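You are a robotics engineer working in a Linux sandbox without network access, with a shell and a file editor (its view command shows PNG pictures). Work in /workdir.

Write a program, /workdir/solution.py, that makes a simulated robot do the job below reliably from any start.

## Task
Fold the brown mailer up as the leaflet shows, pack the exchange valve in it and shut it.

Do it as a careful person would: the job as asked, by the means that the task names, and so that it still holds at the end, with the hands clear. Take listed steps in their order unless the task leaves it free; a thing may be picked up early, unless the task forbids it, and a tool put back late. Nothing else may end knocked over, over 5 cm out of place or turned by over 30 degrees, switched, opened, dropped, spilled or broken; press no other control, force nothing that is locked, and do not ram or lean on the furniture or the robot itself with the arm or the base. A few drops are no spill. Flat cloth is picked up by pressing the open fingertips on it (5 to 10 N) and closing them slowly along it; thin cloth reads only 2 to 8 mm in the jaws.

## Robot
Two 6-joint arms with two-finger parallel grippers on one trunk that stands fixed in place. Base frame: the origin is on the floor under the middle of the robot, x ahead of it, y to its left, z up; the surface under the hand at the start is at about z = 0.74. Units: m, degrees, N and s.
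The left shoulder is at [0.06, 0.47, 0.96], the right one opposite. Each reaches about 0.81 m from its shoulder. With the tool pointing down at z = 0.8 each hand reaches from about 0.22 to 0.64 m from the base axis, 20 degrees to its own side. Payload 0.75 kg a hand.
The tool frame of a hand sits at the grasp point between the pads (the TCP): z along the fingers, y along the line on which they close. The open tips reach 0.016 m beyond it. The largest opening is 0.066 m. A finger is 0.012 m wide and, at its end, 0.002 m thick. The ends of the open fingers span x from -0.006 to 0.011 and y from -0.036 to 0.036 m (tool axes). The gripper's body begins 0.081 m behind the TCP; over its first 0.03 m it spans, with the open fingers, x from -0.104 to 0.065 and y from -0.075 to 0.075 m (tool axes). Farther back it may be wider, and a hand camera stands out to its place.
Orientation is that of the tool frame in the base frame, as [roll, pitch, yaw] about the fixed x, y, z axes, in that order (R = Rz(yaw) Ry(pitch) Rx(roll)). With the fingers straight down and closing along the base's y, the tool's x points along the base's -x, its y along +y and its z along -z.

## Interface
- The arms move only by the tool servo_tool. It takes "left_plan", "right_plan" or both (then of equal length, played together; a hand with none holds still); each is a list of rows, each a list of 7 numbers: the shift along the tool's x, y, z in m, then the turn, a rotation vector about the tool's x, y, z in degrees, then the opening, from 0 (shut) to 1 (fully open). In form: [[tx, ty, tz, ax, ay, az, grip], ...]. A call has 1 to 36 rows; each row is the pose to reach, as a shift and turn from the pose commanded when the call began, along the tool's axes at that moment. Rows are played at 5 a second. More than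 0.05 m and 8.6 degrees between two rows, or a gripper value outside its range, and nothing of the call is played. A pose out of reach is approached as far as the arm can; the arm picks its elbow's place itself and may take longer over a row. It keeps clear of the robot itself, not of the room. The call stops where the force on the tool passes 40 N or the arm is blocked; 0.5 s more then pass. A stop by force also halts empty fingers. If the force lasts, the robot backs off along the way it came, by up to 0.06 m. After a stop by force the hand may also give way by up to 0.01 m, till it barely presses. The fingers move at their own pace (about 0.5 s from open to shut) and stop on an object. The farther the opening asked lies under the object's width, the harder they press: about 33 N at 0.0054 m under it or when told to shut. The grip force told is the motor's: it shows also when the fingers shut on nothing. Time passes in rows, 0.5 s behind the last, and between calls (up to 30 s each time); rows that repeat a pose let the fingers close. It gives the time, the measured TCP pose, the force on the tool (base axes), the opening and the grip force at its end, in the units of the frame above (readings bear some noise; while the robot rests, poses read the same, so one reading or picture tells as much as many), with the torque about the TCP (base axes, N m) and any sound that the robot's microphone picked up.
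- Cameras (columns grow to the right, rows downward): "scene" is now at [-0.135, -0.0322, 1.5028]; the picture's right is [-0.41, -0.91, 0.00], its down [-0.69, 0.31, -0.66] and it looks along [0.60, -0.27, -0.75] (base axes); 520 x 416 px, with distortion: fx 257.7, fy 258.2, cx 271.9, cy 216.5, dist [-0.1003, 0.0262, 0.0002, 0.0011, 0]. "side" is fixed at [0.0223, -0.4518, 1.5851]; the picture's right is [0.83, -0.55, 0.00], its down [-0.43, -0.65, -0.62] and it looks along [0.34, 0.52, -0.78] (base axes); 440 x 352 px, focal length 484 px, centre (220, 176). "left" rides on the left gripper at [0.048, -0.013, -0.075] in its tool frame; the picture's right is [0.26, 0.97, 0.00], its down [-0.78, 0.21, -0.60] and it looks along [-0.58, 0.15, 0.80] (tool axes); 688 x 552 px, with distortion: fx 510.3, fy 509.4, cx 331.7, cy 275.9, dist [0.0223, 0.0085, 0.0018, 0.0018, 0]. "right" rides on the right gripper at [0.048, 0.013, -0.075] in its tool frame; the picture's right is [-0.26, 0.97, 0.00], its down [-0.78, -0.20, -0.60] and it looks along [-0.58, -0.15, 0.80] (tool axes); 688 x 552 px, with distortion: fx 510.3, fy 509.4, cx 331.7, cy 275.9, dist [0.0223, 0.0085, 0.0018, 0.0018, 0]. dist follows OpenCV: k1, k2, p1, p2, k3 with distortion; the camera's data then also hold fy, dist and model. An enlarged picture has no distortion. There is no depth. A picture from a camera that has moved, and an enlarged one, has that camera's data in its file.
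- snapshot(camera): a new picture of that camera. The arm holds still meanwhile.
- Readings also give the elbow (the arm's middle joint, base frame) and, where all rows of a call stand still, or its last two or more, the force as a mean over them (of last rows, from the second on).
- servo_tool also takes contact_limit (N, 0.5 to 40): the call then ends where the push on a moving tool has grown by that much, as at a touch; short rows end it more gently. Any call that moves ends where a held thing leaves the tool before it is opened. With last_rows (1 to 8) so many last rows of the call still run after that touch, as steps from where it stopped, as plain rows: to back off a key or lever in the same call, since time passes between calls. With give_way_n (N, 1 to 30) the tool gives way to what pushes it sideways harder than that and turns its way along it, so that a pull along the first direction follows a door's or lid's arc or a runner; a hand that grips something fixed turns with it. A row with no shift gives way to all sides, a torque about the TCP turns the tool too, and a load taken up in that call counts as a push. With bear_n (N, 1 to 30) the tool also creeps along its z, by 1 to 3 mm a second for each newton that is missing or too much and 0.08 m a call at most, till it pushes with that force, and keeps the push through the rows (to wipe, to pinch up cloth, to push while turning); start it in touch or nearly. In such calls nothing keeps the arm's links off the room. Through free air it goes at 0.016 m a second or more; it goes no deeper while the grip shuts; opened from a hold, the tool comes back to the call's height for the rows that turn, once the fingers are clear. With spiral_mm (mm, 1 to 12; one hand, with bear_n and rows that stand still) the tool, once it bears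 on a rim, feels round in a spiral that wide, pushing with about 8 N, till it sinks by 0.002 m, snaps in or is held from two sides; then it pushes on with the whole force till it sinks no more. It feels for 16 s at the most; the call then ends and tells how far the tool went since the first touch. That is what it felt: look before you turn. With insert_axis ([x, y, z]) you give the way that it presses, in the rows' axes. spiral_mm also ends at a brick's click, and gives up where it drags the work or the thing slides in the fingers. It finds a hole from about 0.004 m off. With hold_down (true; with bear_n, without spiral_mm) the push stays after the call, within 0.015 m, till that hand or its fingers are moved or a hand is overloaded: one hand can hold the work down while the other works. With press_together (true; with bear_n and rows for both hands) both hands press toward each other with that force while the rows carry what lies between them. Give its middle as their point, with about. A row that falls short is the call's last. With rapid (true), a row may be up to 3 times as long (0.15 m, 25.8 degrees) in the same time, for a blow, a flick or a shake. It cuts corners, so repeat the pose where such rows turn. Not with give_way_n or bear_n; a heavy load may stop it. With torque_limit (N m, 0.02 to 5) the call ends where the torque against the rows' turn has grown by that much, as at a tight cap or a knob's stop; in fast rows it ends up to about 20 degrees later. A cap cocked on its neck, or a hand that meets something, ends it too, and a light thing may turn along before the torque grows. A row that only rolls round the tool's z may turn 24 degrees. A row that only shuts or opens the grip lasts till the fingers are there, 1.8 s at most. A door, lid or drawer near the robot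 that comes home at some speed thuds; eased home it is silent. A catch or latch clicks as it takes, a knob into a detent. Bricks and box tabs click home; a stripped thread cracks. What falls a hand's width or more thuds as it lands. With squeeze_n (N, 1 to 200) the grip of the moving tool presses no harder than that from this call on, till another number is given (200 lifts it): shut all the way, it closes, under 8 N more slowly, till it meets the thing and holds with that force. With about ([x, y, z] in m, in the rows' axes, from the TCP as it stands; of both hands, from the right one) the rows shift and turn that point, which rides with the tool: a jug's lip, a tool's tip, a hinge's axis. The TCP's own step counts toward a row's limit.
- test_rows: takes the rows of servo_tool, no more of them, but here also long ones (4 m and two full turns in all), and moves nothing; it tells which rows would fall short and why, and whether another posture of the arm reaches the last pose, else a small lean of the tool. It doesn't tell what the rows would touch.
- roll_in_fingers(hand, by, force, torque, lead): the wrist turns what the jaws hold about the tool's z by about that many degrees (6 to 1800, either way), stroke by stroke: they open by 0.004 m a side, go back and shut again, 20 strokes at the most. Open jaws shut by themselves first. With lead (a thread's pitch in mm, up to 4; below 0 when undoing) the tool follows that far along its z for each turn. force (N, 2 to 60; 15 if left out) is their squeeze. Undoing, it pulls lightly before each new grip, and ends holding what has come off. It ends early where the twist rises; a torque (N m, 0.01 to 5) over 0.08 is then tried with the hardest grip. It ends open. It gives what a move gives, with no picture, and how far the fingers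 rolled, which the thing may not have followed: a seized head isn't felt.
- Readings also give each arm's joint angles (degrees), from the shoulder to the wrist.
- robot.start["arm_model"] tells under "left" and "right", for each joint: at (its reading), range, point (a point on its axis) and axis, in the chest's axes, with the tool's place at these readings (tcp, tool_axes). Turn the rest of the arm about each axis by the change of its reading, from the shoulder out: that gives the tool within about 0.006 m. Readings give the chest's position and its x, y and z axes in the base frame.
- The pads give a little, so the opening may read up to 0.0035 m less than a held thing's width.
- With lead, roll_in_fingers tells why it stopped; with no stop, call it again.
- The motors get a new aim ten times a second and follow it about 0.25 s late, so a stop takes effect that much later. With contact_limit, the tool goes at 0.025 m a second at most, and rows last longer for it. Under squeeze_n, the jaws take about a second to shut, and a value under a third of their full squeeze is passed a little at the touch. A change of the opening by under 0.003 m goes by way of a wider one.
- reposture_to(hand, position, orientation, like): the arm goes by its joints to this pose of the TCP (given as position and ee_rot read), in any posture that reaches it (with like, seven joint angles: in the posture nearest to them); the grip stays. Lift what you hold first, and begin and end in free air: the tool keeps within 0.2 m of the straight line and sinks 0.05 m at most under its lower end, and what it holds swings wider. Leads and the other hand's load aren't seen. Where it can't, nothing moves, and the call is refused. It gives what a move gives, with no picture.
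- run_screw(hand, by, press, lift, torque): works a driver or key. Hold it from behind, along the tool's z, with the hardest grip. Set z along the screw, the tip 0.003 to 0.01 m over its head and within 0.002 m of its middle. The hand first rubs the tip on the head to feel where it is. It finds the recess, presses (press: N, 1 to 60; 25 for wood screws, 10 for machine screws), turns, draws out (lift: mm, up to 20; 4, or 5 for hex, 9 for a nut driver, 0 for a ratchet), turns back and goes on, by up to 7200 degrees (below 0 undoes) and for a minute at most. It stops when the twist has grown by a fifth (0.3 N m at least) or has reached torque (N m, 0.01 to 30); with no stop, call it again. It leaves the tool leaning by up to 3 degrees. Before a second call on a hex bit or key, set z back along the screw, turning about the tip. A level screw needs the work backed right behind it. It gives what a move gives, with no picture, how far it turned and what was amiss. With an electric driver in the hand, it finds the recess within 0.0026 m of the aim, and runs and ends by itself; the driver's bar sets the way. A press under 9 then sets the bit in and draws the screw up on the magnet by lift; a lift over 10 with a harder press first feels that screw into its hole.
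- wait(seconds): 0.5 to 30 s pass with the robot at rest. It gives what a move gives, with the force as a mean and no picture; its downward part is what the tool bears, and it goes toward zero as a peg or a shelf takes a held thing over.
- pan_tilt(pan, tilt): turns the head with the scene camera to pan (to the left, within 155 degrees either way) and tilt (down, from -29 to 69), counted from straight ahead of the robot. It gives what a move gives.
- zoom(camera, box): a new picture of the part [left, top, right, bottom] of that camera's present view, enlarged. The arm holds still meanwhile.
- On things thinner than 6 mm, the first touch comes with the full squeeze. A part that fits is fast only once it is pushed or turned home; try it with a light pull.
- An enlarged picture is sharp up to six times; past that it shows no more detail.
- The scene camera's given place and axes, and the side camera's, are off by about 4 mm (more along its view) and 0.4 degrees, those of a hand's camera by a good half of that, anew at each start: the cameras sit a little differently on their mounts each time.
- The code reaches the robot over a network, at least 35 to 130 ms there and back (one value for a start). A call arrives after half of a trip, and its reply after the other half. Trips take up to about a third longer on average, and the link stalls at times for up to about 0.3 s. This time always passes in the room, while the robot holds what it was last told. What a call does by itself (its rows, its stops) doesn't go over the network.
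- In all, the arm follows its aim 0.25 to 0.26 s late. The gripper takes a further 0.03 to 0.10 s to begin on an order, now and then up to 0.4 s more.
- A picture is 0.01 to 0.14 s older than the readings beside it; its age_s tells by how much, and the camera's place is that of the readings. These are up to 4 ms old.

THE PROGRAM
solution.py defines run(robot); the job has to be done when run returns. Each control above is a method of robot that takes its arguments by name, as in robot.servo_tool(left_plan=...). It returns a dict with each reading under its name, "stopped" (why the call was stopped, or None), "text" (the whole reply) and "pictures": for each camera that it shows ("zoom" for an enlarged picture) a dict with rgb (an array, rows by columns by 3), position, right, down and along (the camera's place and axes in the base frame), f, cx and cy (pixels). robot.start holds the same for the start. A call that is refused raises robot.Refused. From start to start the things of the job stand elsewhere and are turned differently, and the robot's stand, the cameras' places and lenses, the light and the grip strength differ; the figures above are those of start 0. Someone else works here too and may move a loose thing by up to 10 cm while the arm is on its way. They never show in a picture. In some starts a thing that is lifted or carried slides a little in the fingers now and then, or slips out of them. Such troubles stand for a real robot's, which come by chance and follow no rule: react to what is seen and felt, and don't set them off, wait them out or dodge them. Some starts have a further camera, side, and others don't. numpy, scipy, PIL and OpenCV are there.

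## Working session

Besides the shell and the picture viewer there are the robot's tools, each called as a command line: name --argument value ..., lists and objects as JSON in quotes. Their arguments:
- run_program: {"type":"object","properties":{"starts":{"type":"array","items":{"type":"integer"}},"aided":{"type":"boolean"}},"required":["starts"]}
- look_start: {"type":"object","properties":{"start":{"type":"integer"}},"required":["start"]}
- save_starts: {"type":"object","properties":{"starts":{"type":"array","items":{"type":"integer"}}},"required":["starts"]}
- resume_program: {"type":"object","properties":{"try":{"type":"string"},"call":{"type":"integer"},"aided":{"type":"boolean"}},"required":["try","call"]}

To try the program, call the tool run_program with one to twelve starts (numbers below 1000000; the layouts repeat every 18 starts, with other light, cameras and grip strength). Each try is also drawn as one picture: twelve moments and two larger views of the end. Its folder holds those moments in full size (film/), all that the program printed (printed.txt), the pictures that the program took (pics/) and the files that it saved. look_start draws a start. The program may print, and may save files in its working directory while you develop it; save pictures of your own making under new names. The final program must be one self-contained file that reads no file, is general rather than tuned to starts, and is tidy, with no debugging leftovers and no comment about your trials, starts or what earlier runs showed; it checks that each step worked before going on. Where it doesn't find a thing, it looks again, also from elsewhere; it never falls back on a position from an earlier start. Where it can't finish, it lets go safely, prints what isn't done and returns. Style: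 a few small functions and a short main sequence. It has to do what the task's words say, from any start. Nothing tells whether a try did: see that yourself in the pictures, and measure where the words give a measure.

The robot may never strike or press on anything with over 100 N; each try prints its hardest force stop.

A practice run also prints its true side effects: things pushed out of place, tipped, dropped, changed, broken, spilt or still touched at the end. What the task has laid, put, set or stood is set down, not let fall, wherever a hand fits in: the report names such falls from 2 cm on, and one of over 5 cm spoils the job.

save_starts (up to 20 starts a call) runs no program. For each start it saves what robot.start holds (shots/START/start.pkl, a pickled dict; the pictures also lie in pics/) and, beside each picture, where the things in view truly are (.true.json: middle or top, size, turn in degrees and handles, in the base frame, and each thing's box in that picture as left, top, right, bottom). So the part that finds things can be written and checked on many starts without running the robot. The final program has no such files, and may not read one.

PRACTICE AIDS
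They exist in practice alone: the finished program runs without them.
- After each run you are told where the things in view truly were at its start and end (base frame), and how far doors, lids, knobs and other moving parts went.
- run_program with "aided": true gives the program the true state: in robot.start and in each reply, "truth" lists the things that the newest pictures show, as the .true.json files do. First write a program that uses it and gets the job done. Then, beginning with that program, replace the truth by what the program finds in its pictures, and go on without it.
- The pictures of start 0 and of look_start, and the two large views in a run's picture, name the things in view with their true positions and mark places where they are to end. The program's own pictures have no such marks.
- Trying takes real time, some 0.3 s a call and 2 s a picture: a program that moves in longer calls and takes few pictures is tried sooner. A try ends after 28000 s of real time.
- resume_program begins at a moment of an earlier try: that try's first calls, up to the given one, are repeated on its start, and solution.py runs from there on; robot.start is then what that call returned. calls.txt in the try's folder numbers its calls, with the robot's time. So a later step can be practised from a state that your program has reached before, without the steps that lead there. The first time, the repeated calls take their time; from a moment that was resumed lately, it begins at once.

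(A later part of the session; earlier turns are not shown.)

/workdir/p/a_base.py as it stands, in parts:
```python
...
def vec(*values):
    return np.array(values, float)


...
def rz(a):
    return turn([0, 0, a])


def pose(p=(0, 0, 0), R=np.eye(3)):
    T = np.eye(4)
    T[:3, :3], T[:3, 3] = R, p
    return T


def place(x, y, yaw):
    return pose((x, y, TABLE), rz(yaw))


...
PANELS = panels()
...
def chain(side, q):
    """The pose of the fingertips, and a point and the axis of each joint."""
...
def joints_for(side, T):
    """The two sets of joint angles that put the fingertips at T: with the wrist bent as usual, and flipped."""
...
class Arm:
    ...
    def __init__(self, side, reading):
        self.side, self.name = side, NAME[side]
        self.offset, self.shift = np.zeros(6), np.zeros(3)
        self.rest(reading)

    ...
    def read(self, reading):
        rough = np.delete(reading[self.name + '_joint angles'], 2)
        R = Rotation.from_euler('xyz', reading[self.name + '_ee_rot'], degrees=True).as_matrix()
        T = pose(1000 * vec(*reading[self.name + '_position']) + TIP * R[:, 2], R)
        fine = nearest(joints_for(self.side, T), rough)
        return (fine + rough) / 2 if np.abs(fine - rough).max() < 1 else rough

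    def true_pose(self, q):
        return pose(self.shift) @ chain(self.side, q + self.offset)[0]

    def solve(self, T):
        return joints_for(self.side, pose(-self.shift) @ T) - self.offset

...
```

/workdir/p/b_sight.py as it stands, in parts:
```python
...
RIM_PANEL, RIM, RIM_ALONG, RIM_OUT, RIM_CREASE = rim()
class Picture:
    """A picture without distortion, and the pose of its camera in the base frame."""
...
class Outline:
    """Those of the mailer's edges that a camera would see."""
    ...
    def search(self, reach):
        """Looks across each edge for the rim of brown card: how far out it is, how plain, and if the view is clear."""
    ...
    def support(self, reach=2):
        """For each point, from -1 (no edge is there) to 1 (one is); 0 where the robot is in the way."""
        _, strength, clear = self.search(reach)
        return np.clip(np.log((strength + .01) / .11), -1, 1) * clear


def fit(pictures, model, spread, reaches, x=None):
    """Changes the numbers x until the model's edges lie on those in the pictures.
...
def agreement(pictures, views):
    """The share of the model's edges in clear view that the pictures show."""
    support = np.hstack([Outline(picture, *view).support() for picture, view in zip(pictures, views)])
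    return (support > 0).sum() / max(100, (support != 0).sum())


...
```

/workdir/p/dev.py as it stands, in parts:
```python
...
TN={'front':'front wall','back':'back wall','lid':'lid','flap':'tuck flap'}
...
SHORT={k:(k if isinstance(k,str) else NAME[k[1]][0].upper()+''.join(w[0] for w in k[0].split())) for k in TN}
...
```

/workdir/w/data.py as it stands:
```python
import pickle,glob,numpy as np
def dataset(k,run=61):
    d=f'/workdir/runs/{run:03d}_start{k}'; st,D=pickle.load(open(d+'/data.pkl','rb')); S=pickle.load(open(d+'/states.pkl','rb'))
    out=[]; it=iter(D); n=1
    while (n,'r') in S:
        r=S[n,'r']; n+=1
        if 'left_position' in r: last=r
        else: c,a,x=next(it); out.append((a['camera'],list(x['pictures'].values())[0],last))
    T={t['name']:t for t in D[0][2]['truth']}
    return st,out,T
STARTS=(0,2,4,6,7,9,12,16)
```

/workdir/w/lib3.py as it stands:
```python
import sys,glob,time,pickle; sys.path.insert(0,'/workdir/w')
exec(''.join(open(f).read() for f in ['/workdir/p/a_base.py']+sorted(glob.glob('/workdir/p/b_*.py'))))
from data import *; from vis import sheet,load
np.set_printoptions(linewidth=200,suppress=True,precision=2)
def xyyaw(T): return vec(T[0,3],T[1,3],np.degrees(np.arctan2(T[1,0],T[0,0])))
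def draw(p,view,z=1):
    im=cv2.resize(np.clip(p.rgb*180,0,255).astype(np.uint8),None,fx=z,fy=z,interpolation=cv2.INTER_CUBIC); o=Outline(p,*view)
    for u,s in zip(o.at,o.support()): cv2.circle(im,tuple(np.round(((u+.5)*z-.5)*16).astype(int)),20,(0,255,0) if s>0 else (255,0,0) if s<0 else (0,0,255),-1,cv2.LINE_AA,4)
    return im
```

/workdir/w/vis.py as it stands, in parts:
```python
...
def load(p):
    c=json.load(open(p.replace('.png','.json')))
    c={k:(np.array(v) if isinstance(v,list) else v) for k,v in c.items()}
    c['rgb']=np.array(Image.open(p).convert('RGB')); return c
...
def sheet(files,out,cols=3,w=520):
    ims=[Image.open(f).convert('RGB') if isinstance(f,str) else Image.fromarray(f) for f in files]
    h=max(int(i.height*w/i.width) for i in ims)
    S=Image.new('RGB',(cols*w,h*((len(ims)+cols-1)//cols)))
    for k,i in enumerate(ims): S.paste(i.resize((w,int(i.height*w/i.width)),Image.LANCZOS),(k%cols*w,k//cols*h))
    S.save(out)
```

```bash
cd /workdir; python - <<'E'
s=open('p/a_base.py').read()
s=s.replace("self.offset, self.shift = np.zeros(6), np.zeros(3)","self.offset, self.base, self.mount = np.zeros(6), np.eye(4), np.eye(4)")
s=s.replace("return pose(self.shift) @ chain(self.side, q + self.offset)[0]","return self.base @ chain(self.side, q + self.offset)[0]")
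s=s.replace("joints_for(self.side, pose(-self.shift) @ T)","joints_for(self.side, np.linalg.inv(self.base) @ T)")
open('p/a_base.py','w').write(s)
E
cat >> p/b_sight.py <<'E'


def shifted(box, x):
    return box @ pose((x[0], x[1], 0), rz(x[2]))


def score(pictures, box, angles, reach=2):
    return sum(Outline(picture, picture.pose, box, angles).support(reach).sum() for picture in pictures)


def scan(pictures, box, angles, name, span):
    """The angle of one crease, within a span round the present one, at which the pictures show most edges."""
    step = 2 if name in ('back', 'lid') else 3
    tried = [a for a in angles[name] + step * np.arange(-(span // step), span // step + 1) if -15 < a < 135]
    return max(tried, key=lambda a: score(pictures, box, {**angles, name: a}, 3) - .08 * abs(a - angles[name]))


def refine(pictures, box, angles, loose, reaches):
    """Fits the mailer's place and its creases; those named in loose may change more than the others."""
    names = list(PANELS)[1:]

    def state(x):
        return shifted(box, x), {name: angles[name] + change for name, change in zip(names, x[3:])}

    spread = vec(20, 20, 10, *[8 if name in loose else 1.5 for name in names])
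    return state(fit(pictures, lambda x: [(p.pose, *state(x)) for p in pictures], spread, reaches))


def track(pictures, box, angles, guesses):
    """Follows the mailer from how it last was; each guess tells how some creases may have changed since."""
    found = []
    for guess in guesses:
        now = {**angles, **guess}
        here = shifted(box, fit(pictures, lambda x: [(p.pose, shifted(box, x), now) for p in pictures],
                                vec(20, 20, 10), (20, 12, 8, 5, 3)))
        for name in [*guess, *guess]:
            now[name] = scan(pictures, here, now, name, 18)
        found.append(refine(pictures, here, now, guess, (8, 6, 4, 3, 2, 2)))
    return max(found, key=lambda state: score(pictures, *state))
E
cat > w/set4.py <<'E'
exec(open('/workdir/w/lib3.py').read())
exec(open('/workdir/p/dev.py').read().split('_call=')[0])
OUT=[]
for d in sorted(glob.glob('/workdir/runs/0[3-6]*_start4')):
    if not glob.glob(d+'/states.pkl') or int(d[-10:-7])>60: continue
    S=pickle.load(open(d+'/states.pkl','rb')); ns=sorted(n for n in S if isinstance(n,int)); F=[x for x in sorted(glob.glob(d+'/pics/*.png')) if '/000_' not in x]
    shots=[n for n in ns if 'left_position' not in S[n,'r']]
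    if len(shots)!=len(F): print(d,len(shots),len(F)); continue
    for n,fn in zip(shots,F):
        rest=pickle.loads(S[n])[1]; c=load(fn)
        if 'zoom' not in fn or c['position'][2]<1.4 or c['f']>900: continue
        t=rest['truth']; m=t['brown mailer']; yaw=m['yaw']
        if m['tilt']: continue
        OUT.append(dict(fn=fn,p=(1000*m['centre'][0],1000*m['centre'][1],yaw),a={k:t[n]['now'] for k,n in TN.items() if n in t},seen={k for k,n in TN.items() if n in rest['seen']}))
pickle.dump(OUT,open('/workdir/w/set4.pkl','wb')); print(len(OUT))
E
python w/set4.py; cat > w/v10.py <<'E'
exec(open('/workdir/w/lib3.py').read())
exec(open('/workdir/p/dev.py').read().split('_call=')[0])
BL=pickle.load(open('w/blank.pkl','rb')); W=BL[4][0]@np.linalg.inv(place(320,21,-83.5)); rs=np.random.RandomState(0); ims=[]
for i,o in enumerate(pickle.load(open('w/set4.pkl','rb'))):
    if sys.argv[1:] and str(i) not in sys.argv[1:]: continue
    if not sys.argv[1:] and i%2: continue
    p=Picture(load(o['fn']),BL[4][1]); B=W@place(*o['p']); A={k:o['a'].get(k,0) for k in PANELS}; t=time.time()
    ch=[k for k in A if A[k]>5]; ch=[ch[j] for j in rs.permutation(len(ch))[:3]]
    b,a=track([p],shifted(B,rs.randn(3)*(5,5,2)),{k:v+rs.randn()*2*(v>5) for k,v in A.items()},[{k:A[k]+rs.randn()*7 for k in PANELS if k in ch}])
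    print(i,o['fn'][14:17]+':'+o['fn'][-12:-9],xyyaw(np.linalg.inv(B)@b).round(1),'%.2f'%agreement([p],[(p.pose,b,a)]),' '.join('%s%s%d%+d'%(SHORT[k],'=' if k in o['seen'] else '~',A[k],round(a[k]-A[k])) for k in a if abs(a[k]-A[k])>3),'%.1fs'%(time.time()-t))
    ims.append(draw(p,(p.pose,b,a),2)[100:700,150:900])
if sys.argv[1:]: sheet(ims,'w/a.png',2,645)
E
python w/v10.py
```

```text
/workdir/runs/030_start4 5 6
/workdir/runs/033_start4 0 1
/workdir/runs/034_start4 0 1
/workdir/runs/035_start4 3 4
/workdir/runs/036_start4 5 6
/workdir/runs/037_start4 2 3
/workdir/runs/038_start4 6 7
/workdir/runs/039_start4 2 3
/workdir/runs/049_start4 3 4
/workdir/runs/053_start4 6 7
/workdir/runs/055_start4 3 4
/workdir/runs/056_start4 3 4
/workdir/runs/057_start4 4 5
/workdir/runs/058_start4 6 7
/workdir/runs/059_start4 3 4
44
0 031:005 [ 0.1  0.1 -0.5] 1.00  0.1s
2 031:021 [ 0.2 -0.7  0.2] 1.00  0.1s
4 031:056 [-0.3 -1.5 -0. ] 1.00  0.2s
6 032:065 [-0.4 -1.   0.7] 0.95  0.2s
8 040:153 [ 0.4 -1.3  0. ] 0.92 Rfe=92-9 Rbe=78+6 0.3s
10 041:147 [-0.6 -1.1 -0.2] 0.89 Lfe=89-4 Lt=11+5 Rfe=92-11 Rbe=78-27 0.3s
12 042:163 [-0.1 -0.7 -0.3] 0.98 Lfe=85+4 Rbe=78-4 0.3s
14 044:156 [ 0.5 -1.2  0.1] 0.86 Lo=90-20 Li=116+4 Rbe=78-29 0.3s
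16 046:173 [ 0.6 -2.2  0.8] 0.96  0.3s
18 048:158 [-0. -1. -0.] 0.86 Lfe=89+10 0.3s
20 050:157 [ 0. -1.  0.] 0.90 Lbe=89-26 Li=108+12 0.3s
22 051:168 [-0.1 -1.7 -0.1] 0.87 Lfe~89-5 Lbe~89-9 Rbe=78+5 0.3s
24 052:158 [ 0.1 -1.1  0. ] 0.90 Lbe~89-26 Li=108+4 Rfe=92-18 0.3s
26 054:172 [-0.3 -1.8  0.4] 0.74 front=85+3 0.3s
28 060:005 [ 0.1  0.1 -0.5] 1.00  0.1s
30 060:021 [ 0.3 -0.   0.1] 1.00  0.1s
32 060:056 [ 0.1 -1.6  0.4] 1.00  0.2s
34 060:082 [ 0.5 -1.5 -0.2] 0.99  0.2s
36 060:112 [ 0.  -1.5  0.1] 0.98 Lbe=84-4 0.3s
38 060:168 [ 0.5 -1.5 -0.3] 0.98 Lbe=84-4 0.3s
40 060:193 [-0.2 -0.5  0.4] 0.96  0.3s
42 060:223 [-1.1 -0.4 -0. ] 0.82 lid~81-11 Li=9+4 Rfe=88-4 0.3s
```

```bash
cd /workdir; python w/v10.py 32 36 26 20; cat > w/v11.py <<'E'
exec(open('/workdir/w/lib3.py').read())
exec(open('/workdir/p/dev.py').read().split('_call=')[0])
BL=pickle.load(open('w/blank.pkl','rb')); W=BL[4][0]@np.linalg.inv(place(320,21,-83.5)); S=pickle.load(open('w/set4.pkl','rb'))
for i in (0,2,30,4,32,34,36):
    o=S[i]; p=Picture(load(o['fn']),BL[4][1]); B=W@place(*o['p']); A={k:o['a'].get(k,0) for k in PANELS}
    b,a=refine([p],B,A,{},(5,3,2,2)); O=Outline(p,p.pose,b,a); g,st,_=O.search(2); pan=RIM_PANEL[O.chosen]; oy=RIM_OUT[O.chosen,1]
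    print(i,o['p'],xyyaw(np.linalg.inv(B)@b).round(1),' '.join('%s%s%+.1f'%(SHORT.get(n,'bot'),'^' if d>0 else 'v',np.median(g[m])) for j,n in enumerate(PANELS) for d in(1,-1) for m in [(pan==j)&(oy*d>.8)&(st>.1)] if m.sum()>2))
E
python w/v11.py
```

```text
20 050:157 [-0.2 -1.3 -0.1] 0.91 front=85+3 Lfe=89+8 Rfe=92-13 0.3s
26 054:172 [-0.2 -1.7  0.4] 0.74 Li=90-5 0.3s
32 060:056 [ 0.1 -1.6  0.4] 1.00  0.2s
36 060:112 [ 0.  -1.4  0.1] 0.98 Lbe=84-4 0.3s
0 (320.0, 21.0, -83.0) [ 0.1  0.1 -0.5] bot^-0.3 botv+0.0 back^-0.5 flap^+0.0 Lfe^-0.7 Lbe^-0.2 Lbev-0.5 Lo^-0.5 Lov-0.5 Li^-0.3 Liv-0.4 Lw^+0.1 Lwv-0.7 Rfe^-0.6 Rbe^-0.2 Rbev-0.5 Ro^-0.5 Rov-0.5 Ri^-0.3 Riv-0.4 Rw^+0.1 Rwv-0.6
2 (321.0, 3.0, -90.0) [ 0.2 -0.7  0.2] bot^-0.1 botv+0.1 back^-0.6 flap^+0.0 Lfe^-0.7 Lbe^-0.2 Lbev-0.6 Lo^-0.6 Lov-0.6 Li^-0.4 Liv-0.4 Lw^+0.1 Lwv-0.7 Rfe^-0.6 Rbe^-0.1 Rbev-0.5 Ro^-0.5 Rov-0.6 Ri^-0.4 Riv-0.4 Rw^+0.1 Rwv-0.5
30 (320.0, 3.0, -90.0) [ 0.3 -0.   0.1] bot^-0.2 botv-0.0 back^-0.5 flap^+0.0 Lfe^-0.7 Lbe^-0.2 Lbev-0.6 Lo^-0.6 Lov-0.6 Li^-0.3 Liv-0.4 Lw^+0.1 Lwv-0.7 Rfe^-0.6 Rbe^-0.2 Rbev-0.5 Ro^-0.4 Rov-0.5 Ri^-0.3 Riv-0.4 Rw^+0.1 Rwv-0.6
4 (412.0, 4.0, -97.0) [-0.3 -1.5 -0. ] bot^-0.9 botv-0.4 frontv-0.0 back^+0.0 backv-0.3 flap^-0.1 Lfe^-0.6 Lfev-0.2 Lbe^+0.2 Lbev+0.2 Lo^-0.5 Lov-0.6 Li^-0.2 Liv-0.4 Lw^+0.5 Lwv-0.2 Rfe^-0.5 Rfev-0.2 Rbe^+0.3 Rbev+0.7 Ro^-0.8 Rov-0.7 Ri^-0.3 Riv-0.5 Rw^+0.2 Rwv-0.1
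32 (414.0, 3.0, -97.0) [ 0.1 -1.5  0.4] bot^-0.8 botv-0.3 frontv-0.0 back^-0.4 backv-0.3 flap^-0.0 Lfe^-0.5 Lfev-0.1 Lbe^+0.3 Lbev+0.5 Lo^-0.3 Lov-1.0 Li^-0.1 Liv-0.5 Lw^+0.5 Lwv-0.1 Rfe^-0.5 Rfev-0.1 Rbe^+0.4 Rbev+0.8 Ro^-0.4 Rov-0.7 Ri^-0.3 Riv-0.5 Rw^+0.1 Rwv-0.3
34 (417.0, 7.0, -97.0) [ 0.5 -1.3 -0.2] bot^-0.7 botv+0.2 front^-0.7 frontv+0.0 back^-0.1 backv-0.3 flap^-0.0 Lfe^+0.4 Lfev+0.3 Lbe^+0.2 Lbev+0.7 Lo^-0.4 Lov+0.1 Li^-0.1 Liv-0.7 Lw^+0.8 Lwv-0.1 Rfe^+0.4 Rfev+0.1 Rbe^+0.4 Rbev+0.6 Ro^-0.3 Rov+0.1 Ri^-0.2 Riv-0.7 Rw^+0.1 Rwv-0.2
36 (426.0, 13.0, -95.0) [ 0.  -1.4  0. ] bot^-1.1 botv+0.0 frontv-0.0 back^-0.5 backv+0.1 flap^+0.0 Lfev+0.2 Lbe^+1.0 Lbev+0.5 Lo^+0.1 Li^-0.2 Liv-0.6 Lw^+0.4 Lwv-0.5 Rfe^-0.8 Rfev-0.8 Rbe^+0.7 Rbev+0.9 Ro^-0.0 Rov-0.3 Ri^-0.3 Riv-0.4 Rw^+0.2 Rwv-0.4
```

View /workdir/w/a.png

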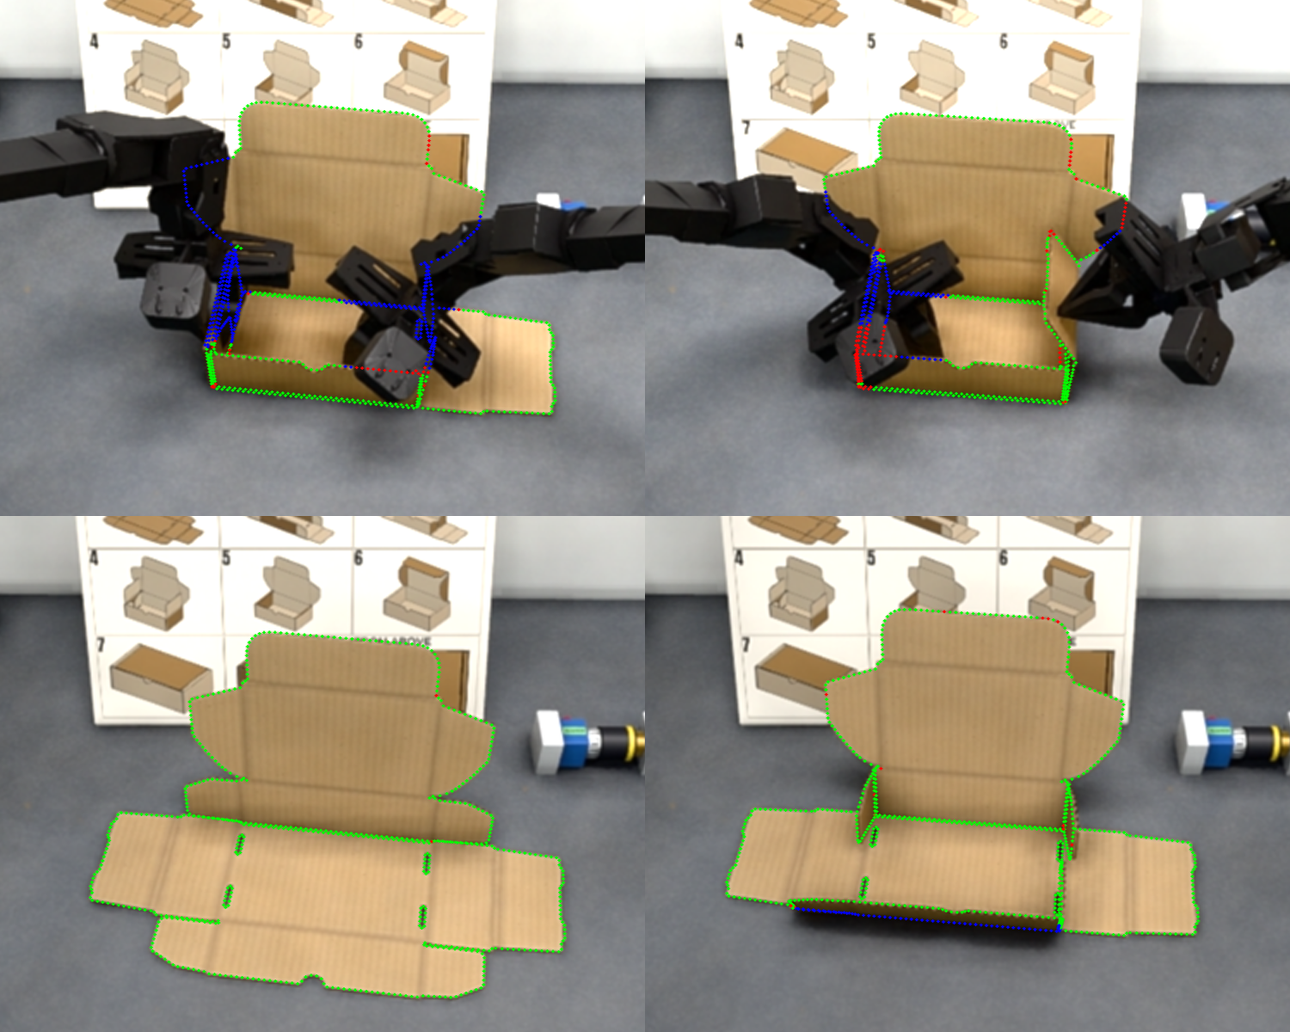

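```bash
cd /workdir; ls; wc -l p/*.py; cat p/a_base.py
```

```text
__pycache__
mk
p
pics
runs
shots
solution.py
start0
w
  302 p/a_base.py
  221 p/b_sight.py
  366 p/c_steps.py
   71 p/dev.py
   30 p/e1.py
   31 p/e2.py
    7 p/e3.py
   18 p/e4.py
    3 p/e5.py
   21 p/e6.py
   22 p/e7.py
 1092 total
"""Folds the roll-end mailer as its leaflet shows, packs the exchange valve and shuts the lid.

Lengths are in mm and angles in degrees. Most poses are given in the box frame: its origin is on the
table under the middle of the box's bottom, X points to the right, Y to the lid and Z up.
"""
import re

import cv2
import numpy as np
from scipy.spatial.transform import Rotation

TABLE = 740.0
LEFT, RIGHT = -1, 1
SIDES = (LEFT, RIGHT)
NAME = {LEFT: 'left', RIGHT: 'right'}


class Trouble(Exception):
    """A step did not go as it should."""


# ---------------------------------------------------------------- poses

def vec(*values):
    return np.array(values, float)


def unit(v):
    return np.asarray(v, float) / np.linalg.norm(v)


def turn(rotvec):
    return cv2.Rodrigues(np.radians(np.asarray(rotvec, float)))[0]


def rotvec(R):
    return Rotation.from_matrix(R).as_rotvec(degrees=True)


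def rx(a):
    return turn([a, 0, 0])


def ry(a):
    return turn([0, a, 0])


def rz(a):
    return turn([0, 0, a])


def pose(p=(0, 0, 0), R=np.eye(3)):
    T = np.eye(4)
    T[:3, :3], T[:3, 3] = R, p
    return T


def place(x, y, yaw):
    return pose((x, y, TABLE), rz(yaw))


def carry(T, points):
    return np.asarray(points, float) @ T[:3, :3].T + T[:3, 3]


def tool(side, out=0, back=0, spin=0):
    """Fingers down, closing along Y, camera outward; then spun, leaned outward and leaned back."""
    return rx(-back) @ ry(side * out) @ rz(side * spin) @ np.diag([side, -side, -1.0])


# ---------------------------------------------------------------- the mailer

CARD = 3.0
WALL = [(-95, 59), (95, 59), (95, 117), (-95, 117)]
NOTCH = [(10.6, 117), (9, 111), (5, 107.5), (0, 106.3), (-5, 107.5), (-9, 111), (-10.6, 117)]
EAR = [(95, 62.4), (146, 62.4), (149.8, 66), (149.8, 99.2), (124, 113.3), (95, 115.3)]
INNER = [(163, 57), (219, 53.5), (219, 42.5), (222.3, 40.5), (222.3, 22), (219, 20)]
WING = [(87.2, 119.3), (94, 120), (100, 122.7), (106, 127), (112, 133), (124, 148.5), (136, 168),
        (136, 207.5), (87.2, 224.5)]
FLAP = [(82.5, 231.3), (82.5, 260), (81, 269), (76, 277), (69, 281.7), (60, 283)]


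def panels():
    """name -> (parent, direction away from the crease, the crease's place on it, outline when flat)"""
    def rect(x0, x1, y0, y1):
        return np.array([(x0, y0), (x1, y0), (x1, y1), (x0, y1)], float)

    table = {
        'bottom': (None, (0, 0), 0, rect(-98.3, 98.3, -59, 59)),
        'front': ('bottom', (0, -1), 59, np.array(WALL[:3] + NOTCH + WALL[3:]) * (1, -1)),
        'back': ('bottom', (0, 1), 59, rect(-95, 95, 59, 117.2)),
        'lid': ('back', (0, 1), 117.2, rect(-87.2, 87.2, 117.2, 231.3)),
        'flap': ('lid', (0, 1), 231.3, np.vstack([FLAP, np.array(FLAP[::-1]) * (-1, 1)]))}
    for s in SIDES:
        for name, parent, at, outline in (
                ('front ear', 'front', 95, np.array(EAR) * (1, -1)),
                ('back ear', 'back', 95, np.array(EAR)),
                ('outer', 'bottom', 98.3, rect(98.3, 156.4, -60.5, 60.5)),
                ('top', ('outer', s), 156.4, rect(156.4, 163, -57, 57)),
                ('inner', ('top', s), 163, np.vstack([INNER, np.array(INNER[::-1]) * (1, -1)])),
                ('wing', 'lid', 87.2, np.array(WING))):
            table[name, s] = (parent, (s, 0), at, outline * (s, 1))
    return table


PANELS = panels()


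def folded(name, angles):
    """Takes a panel from the flat blank to where it is with the creases at these angles."""
    parent, away, at, _ = PANELS[name]
    if parent is None:
        return np.eye(4)
    R = turn(vec(away[1], -away[0], 0) * angles.get(name, 0))
    crease = vec(away[0] * at, away[1] * at, CARD / 2)
    return folded(parent, angles) @ pose(crease - R @ crease, R)


# ---------------------------------------------------------------- the arms

UPPER, ELBOW_SET, FOREARM, HAND, TIP, JAWS = 300.0, 60.0, 300.0, 215.6, 16.0, 66.0
FLANGE = ry(90)
SAG = vec(0, .17, .15, .8, .5, .5)          # degrees a joint hangs, per N m of weight
SOFT = vec(.53, .23, .215, 1, .7, 1.2)      # degrees a joint gives, per N m of load
STICK = vec(.25, .15, .42, .12, .12, .25)   # degrees a joint trails by its friction
STICK_LOAD = vec(0, .085, 0, 0, 0, 0)       # and per N m of weight
LOWEST, HIGHEST = vec(-175, -104, 2, -175, -105, -175), vec(175, 70, 178, 175, 126, 175)


def shoulder(side):
    return vec(60, -470 * side, 960)


def chain(side, q):
    """The pose of the fingertips, and a point and the axis of each joint."""
    top = shoulder(side)
    R0 = rz(side * q[0])
    R1 = R0 @ ry(q[1])
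    R2 = R1 @ ry(q[2] - 90)
    R3 = R2 @ rx(side * q[3])
    R4 = R3 @ ry(q[4])
    R = R4 @ rx(side * q[5]) @ FLANGE
    elbow = top + R1 @ (ELBOW_SET, 0, UPPER)
    wrist = elbow + FOREARM * R2[:, 0]
    axes = [side * R0[:, 2], R0[:, 1], R1[:, 1], side * R2[:, 0], R3[:, 1], side * R4[:, 0]]
    return pose(wrist + HAND * R[:, 2], R), np.array([top, top, elbow, wrist, wrist, wrist]), np.array(axes)


def joints_for(side, T):
    """The two sets of joint angles that put the fingertips at T: with the wrist bent as usual, and flipped."""
    d = T[:3, 3] - HAND * T[:3, 2] - shoulder(side)
    reach, upper = np.linalg.norm(d), np.hypot(ELBOW_SET, UPPER)
    if reach > upper + FOREARM:
        raise Trouble(f'a place is out of the {NAME[side]} arm\'s reach')
    bend = np.degrees(np.arctan2(ELBOW_SET, UPPER))
    q0 = np.degrees(np.arctan2(d[1], d[0]))
    q1 = 90 - bend - np.degrees(np.arctan2(d[2], np.hypot(d[0], d[1]))
                                + np.arccos((upper ** 2 + reach ** 2 - FOREARM ** 2) / (2 * upper * reach)))
    q2 = 180 + bend - np.degrees(np.arccos((upper ** 2 + FOREARM ** 2 - reach ** 2) / (2 * upper * FOREARM)))
    a, b, c = Rotation.from_matrix((rz(q0) @ ry(q1 + q2 - 90)).T @ T[:3, :3] @ FLANGE.T).as_euler('XYX', True)
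    return np.array([(side * q0, q1, q2, side * a, b, side * c),
                     (side * q0, q1, q2, side * (a - 180 * np.sign(a)), -b, side * (c - 180 * np.sign(c)))])


def nearest(postures, q):
    return postures[np.abs(postures - q).sum(1).argmin()]


class Arm:
    """One arm: how its readings differ from the truth, and what it was last told."""

    def __init__(self, side, reading):
        self.side, self.name = side, NAME[side]
        self.offset, self.base, self.mount = np.zeros(6), np.eye(4), np.eye(4)
        self.rest(reading)

    def rest(self, reading):
        """At the start and after a stop, the arm is told to be where it is."""
        self.play, self.force = np.zeros(6), np.zeros(3)
        self.q = self.read(reading)
        self.told = chain(self.side, self.q)[0]
        self.grip = min(JAWS, 1000 * reading[self.name + '_width'])

    def read(self, reading):
        rough = np.delete(reading[self.name + '_joint angles'], 2)
        R = Rotation.from_euler('xyz', reading[self.name + '_ee_rot'], degrees=True).as_matrix()
        T = pose(1000 * vec(*reading[self.name + '_position']) + TIP * R[:, 2], R)
        fine = nearest(joints_for(self.side, T), rough)
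        return (fine + rough) / 2 if np.abs(fine - rough).max() < 1 else rough

    def true_pose(self, q):
        return self.base @ chain(self.side, q + self.offset)[0]

    def solve(self, T):
        return joints_for(self.side, np.linalg.inv(self.base) @ T) - self.offset

    def order(self):
        """The pose to ask for, so that the soft joints come to rest at self.q, pushing with self.force."""
        T, points, axes = chain(self.side, self.q)
        masses = ((1, .8, points[1:3].mean(0)), (2, .7, points[2:4].mean(0)),
                  (5, .85, points[3] + 75 * T[:3, 2] - 10 * T[:3, 0]))
        weight = sum(np.cross(axes, at - points)[:, 2] * -9.81e-3 * kg * (np.arange(6) <= last)
                     for last, kg, at in masses)
        load = np.cross(axes, T[:3, 3] - points) @ self.force / 1000
        lead = SOFT * load - SAG * weight + self.play * (STICK + STICK_LOAD * np.abs(weight))
        if np.any(self.q + lead < LOWEST) or np.any(self.q + lead > HIGHEST):
            raise Trouble(f'a joint of the {self.name} arm would reach its end')
        self.told = chain(self.side, self.q + lead)[0]
        return self.told


def tcp(T):
    return (T[:3, 3] - TIP * T[:3, 2]) / 1000


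class Cell:
    """The robot with both arms, and what is known of the mailer."""

    def __init__(self, robot):
        self.robot, self.reading = robot, robot.start
        self.arms = {s: Arm(s, robot.start) for s in SIDES}
        self.box, self.angles, self.valve = place(360, 0, -90), dict.fromkeys(PANELS, 0.0), None
        self.head = np.eye(4)

    def call(self, control, **arguments):
        reply = getattr(self.robot, control)(**arguments)
        if 'left_position' in reply:
            self.reading = reply
        return reply

    def tips(self, side):
        """Where the fingertips are, in the box frame."""
        arm = self.arms[side]
        return np.linalg.inv(self.box) @ arm.true_pose(arm.read(self.reading))

    def aim(self, side):
        """Where the fingertips were sent, in the box frame."""
        arm = self.arms[side]
        return np.linalg.inv(self.box) @ arm.true_pose(arm.q)

    def width(self, side):
        return 1000 * self.reading[NAME[side] + '_width']

    def jump(self, side, T, flip=False):
        """Goes by the joints, through free air, to a pose in the base frame; flip bends the wrist the other way."""
        arm = self.arms[side]
        q = arm.solve(T)[int(flip)]
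        arm.play, arm.q, arm.force = np.sign(q - arm.read(self.reading)), q, np.zeros(3)
        T = arm.order()
        self.call('reposture_to', hand=arm.name, position=tcp(T).tolist(), like=np.insert(q, 2, 0).tolist(),
                  orientation=Rotation.from_matrix(T[:3, :3]).as_euler('xyz', True).tolist())

    def steps(self, side, way, speed):
        """Cuts a list of waypoints into rows of (pose, opening, force), all in the box frame."""
        arm, rows = self.arms[side], []
        T, grip, force = self.aim(side), arm.grip, self.box[:3, :3].T @ arm.force
        for point in way:
            goal = point['T'] if 'T' in point else pose(point.get('p', T[:3, 3]), point.get('R', T[:3, :3]))
            shift = goal[:3, 3] + point.get('by', 0) - T[:3, 3]
            spin = rotvec(T[:3, :3].T @ goal[:3, :3])
            opening, push = point.get('grip', grip) - grip, np.subtract(point.get('force', force), force)
            count = max(point.get('rows', 1), int(np.ceil(max(
                np.linalg.norm(shift) * 5 / point.get('speed', speed) + np.linalg.norm(push) / 10,
                np.linalg.norm(spin) / 6.5 + np.linalg.norm(push) / 20))))
            rows += [(pose(T[:3, 3] + shift * k, T[:3, :3] @ turn(spin * k)), grip + opening * k, force + push * k)
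                     for k in np.arange(1, count + 1) / count]
            T, grip, force = rows[-1]
        return rows

    def plan(self, side, rows):
        """Turns rows into those that servo_tool takes."""
        arm = self.arms[side]
        start, plan = arm.told, []
        for T, arm.grip, force in rows:
            q = nearest(arm.solve(self.box @ T), arm.q)
            arm.play = np.clip(arm.play + (q - arm.q) / .08, -1, 1)
            arm.q, arm.force = q, self.box[:3, :3] @ force
            goal = arm.order()
            plan.append([*(start[:3, :3].T @ (tcp(goal) - tcp(start))),
                         *rotvec(start[:3, :3].T @ goal[:3, :3]), np.clip(arm.grip / JAWS, 0, 1)])
        return np.round(plan, 6).tolist()

    def move(self, ways, speed=150, **options):
        """Moves the hands along their waypoints: dicts of T or p and R, by, grip, force, rows and speed."""
        rows = {s: self.steps(s, way, speed) for s, way in ways.items()}
        while count := max(map(len, rows.values())):
            rows = {s: own + own[-1:] * (count - len(own)) for s, own in rows.items()}
            plans = {NAME[s] + '_plan': self.plan(s, own[:36]) for s, own in rows.items()}
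            stopped = self.call('servo_tool', **plans, **options)['stopped']
            if not stopped:
                rows = {s: own[36:] for s, own in rows.items()}
                continue
            # A stop leaves both arms slack where they are.
            row = int(re.search(r'in row (\d+)|$', stopped).group(1) or 36)
            left = {s: rows[s][min(row, count) - 1:] if s in rows else self.steps(s, [{}], speed) for s in SIDES}
            for arm in self.arms.values():
                arm.rest(self.reading)
            if 'left the tool' not in stopped:
                raise Trouble(f'a move was stopped ({stopped})')
            # Card that slides between the fingers counts as a thing let go, so the way is taken up again.
            rows = {s: self.steps(s, [{}] + [dict(T=T, grip=grip, force=force) for T, grip, force in own], 200)
                    for s, own in left.items()}
```

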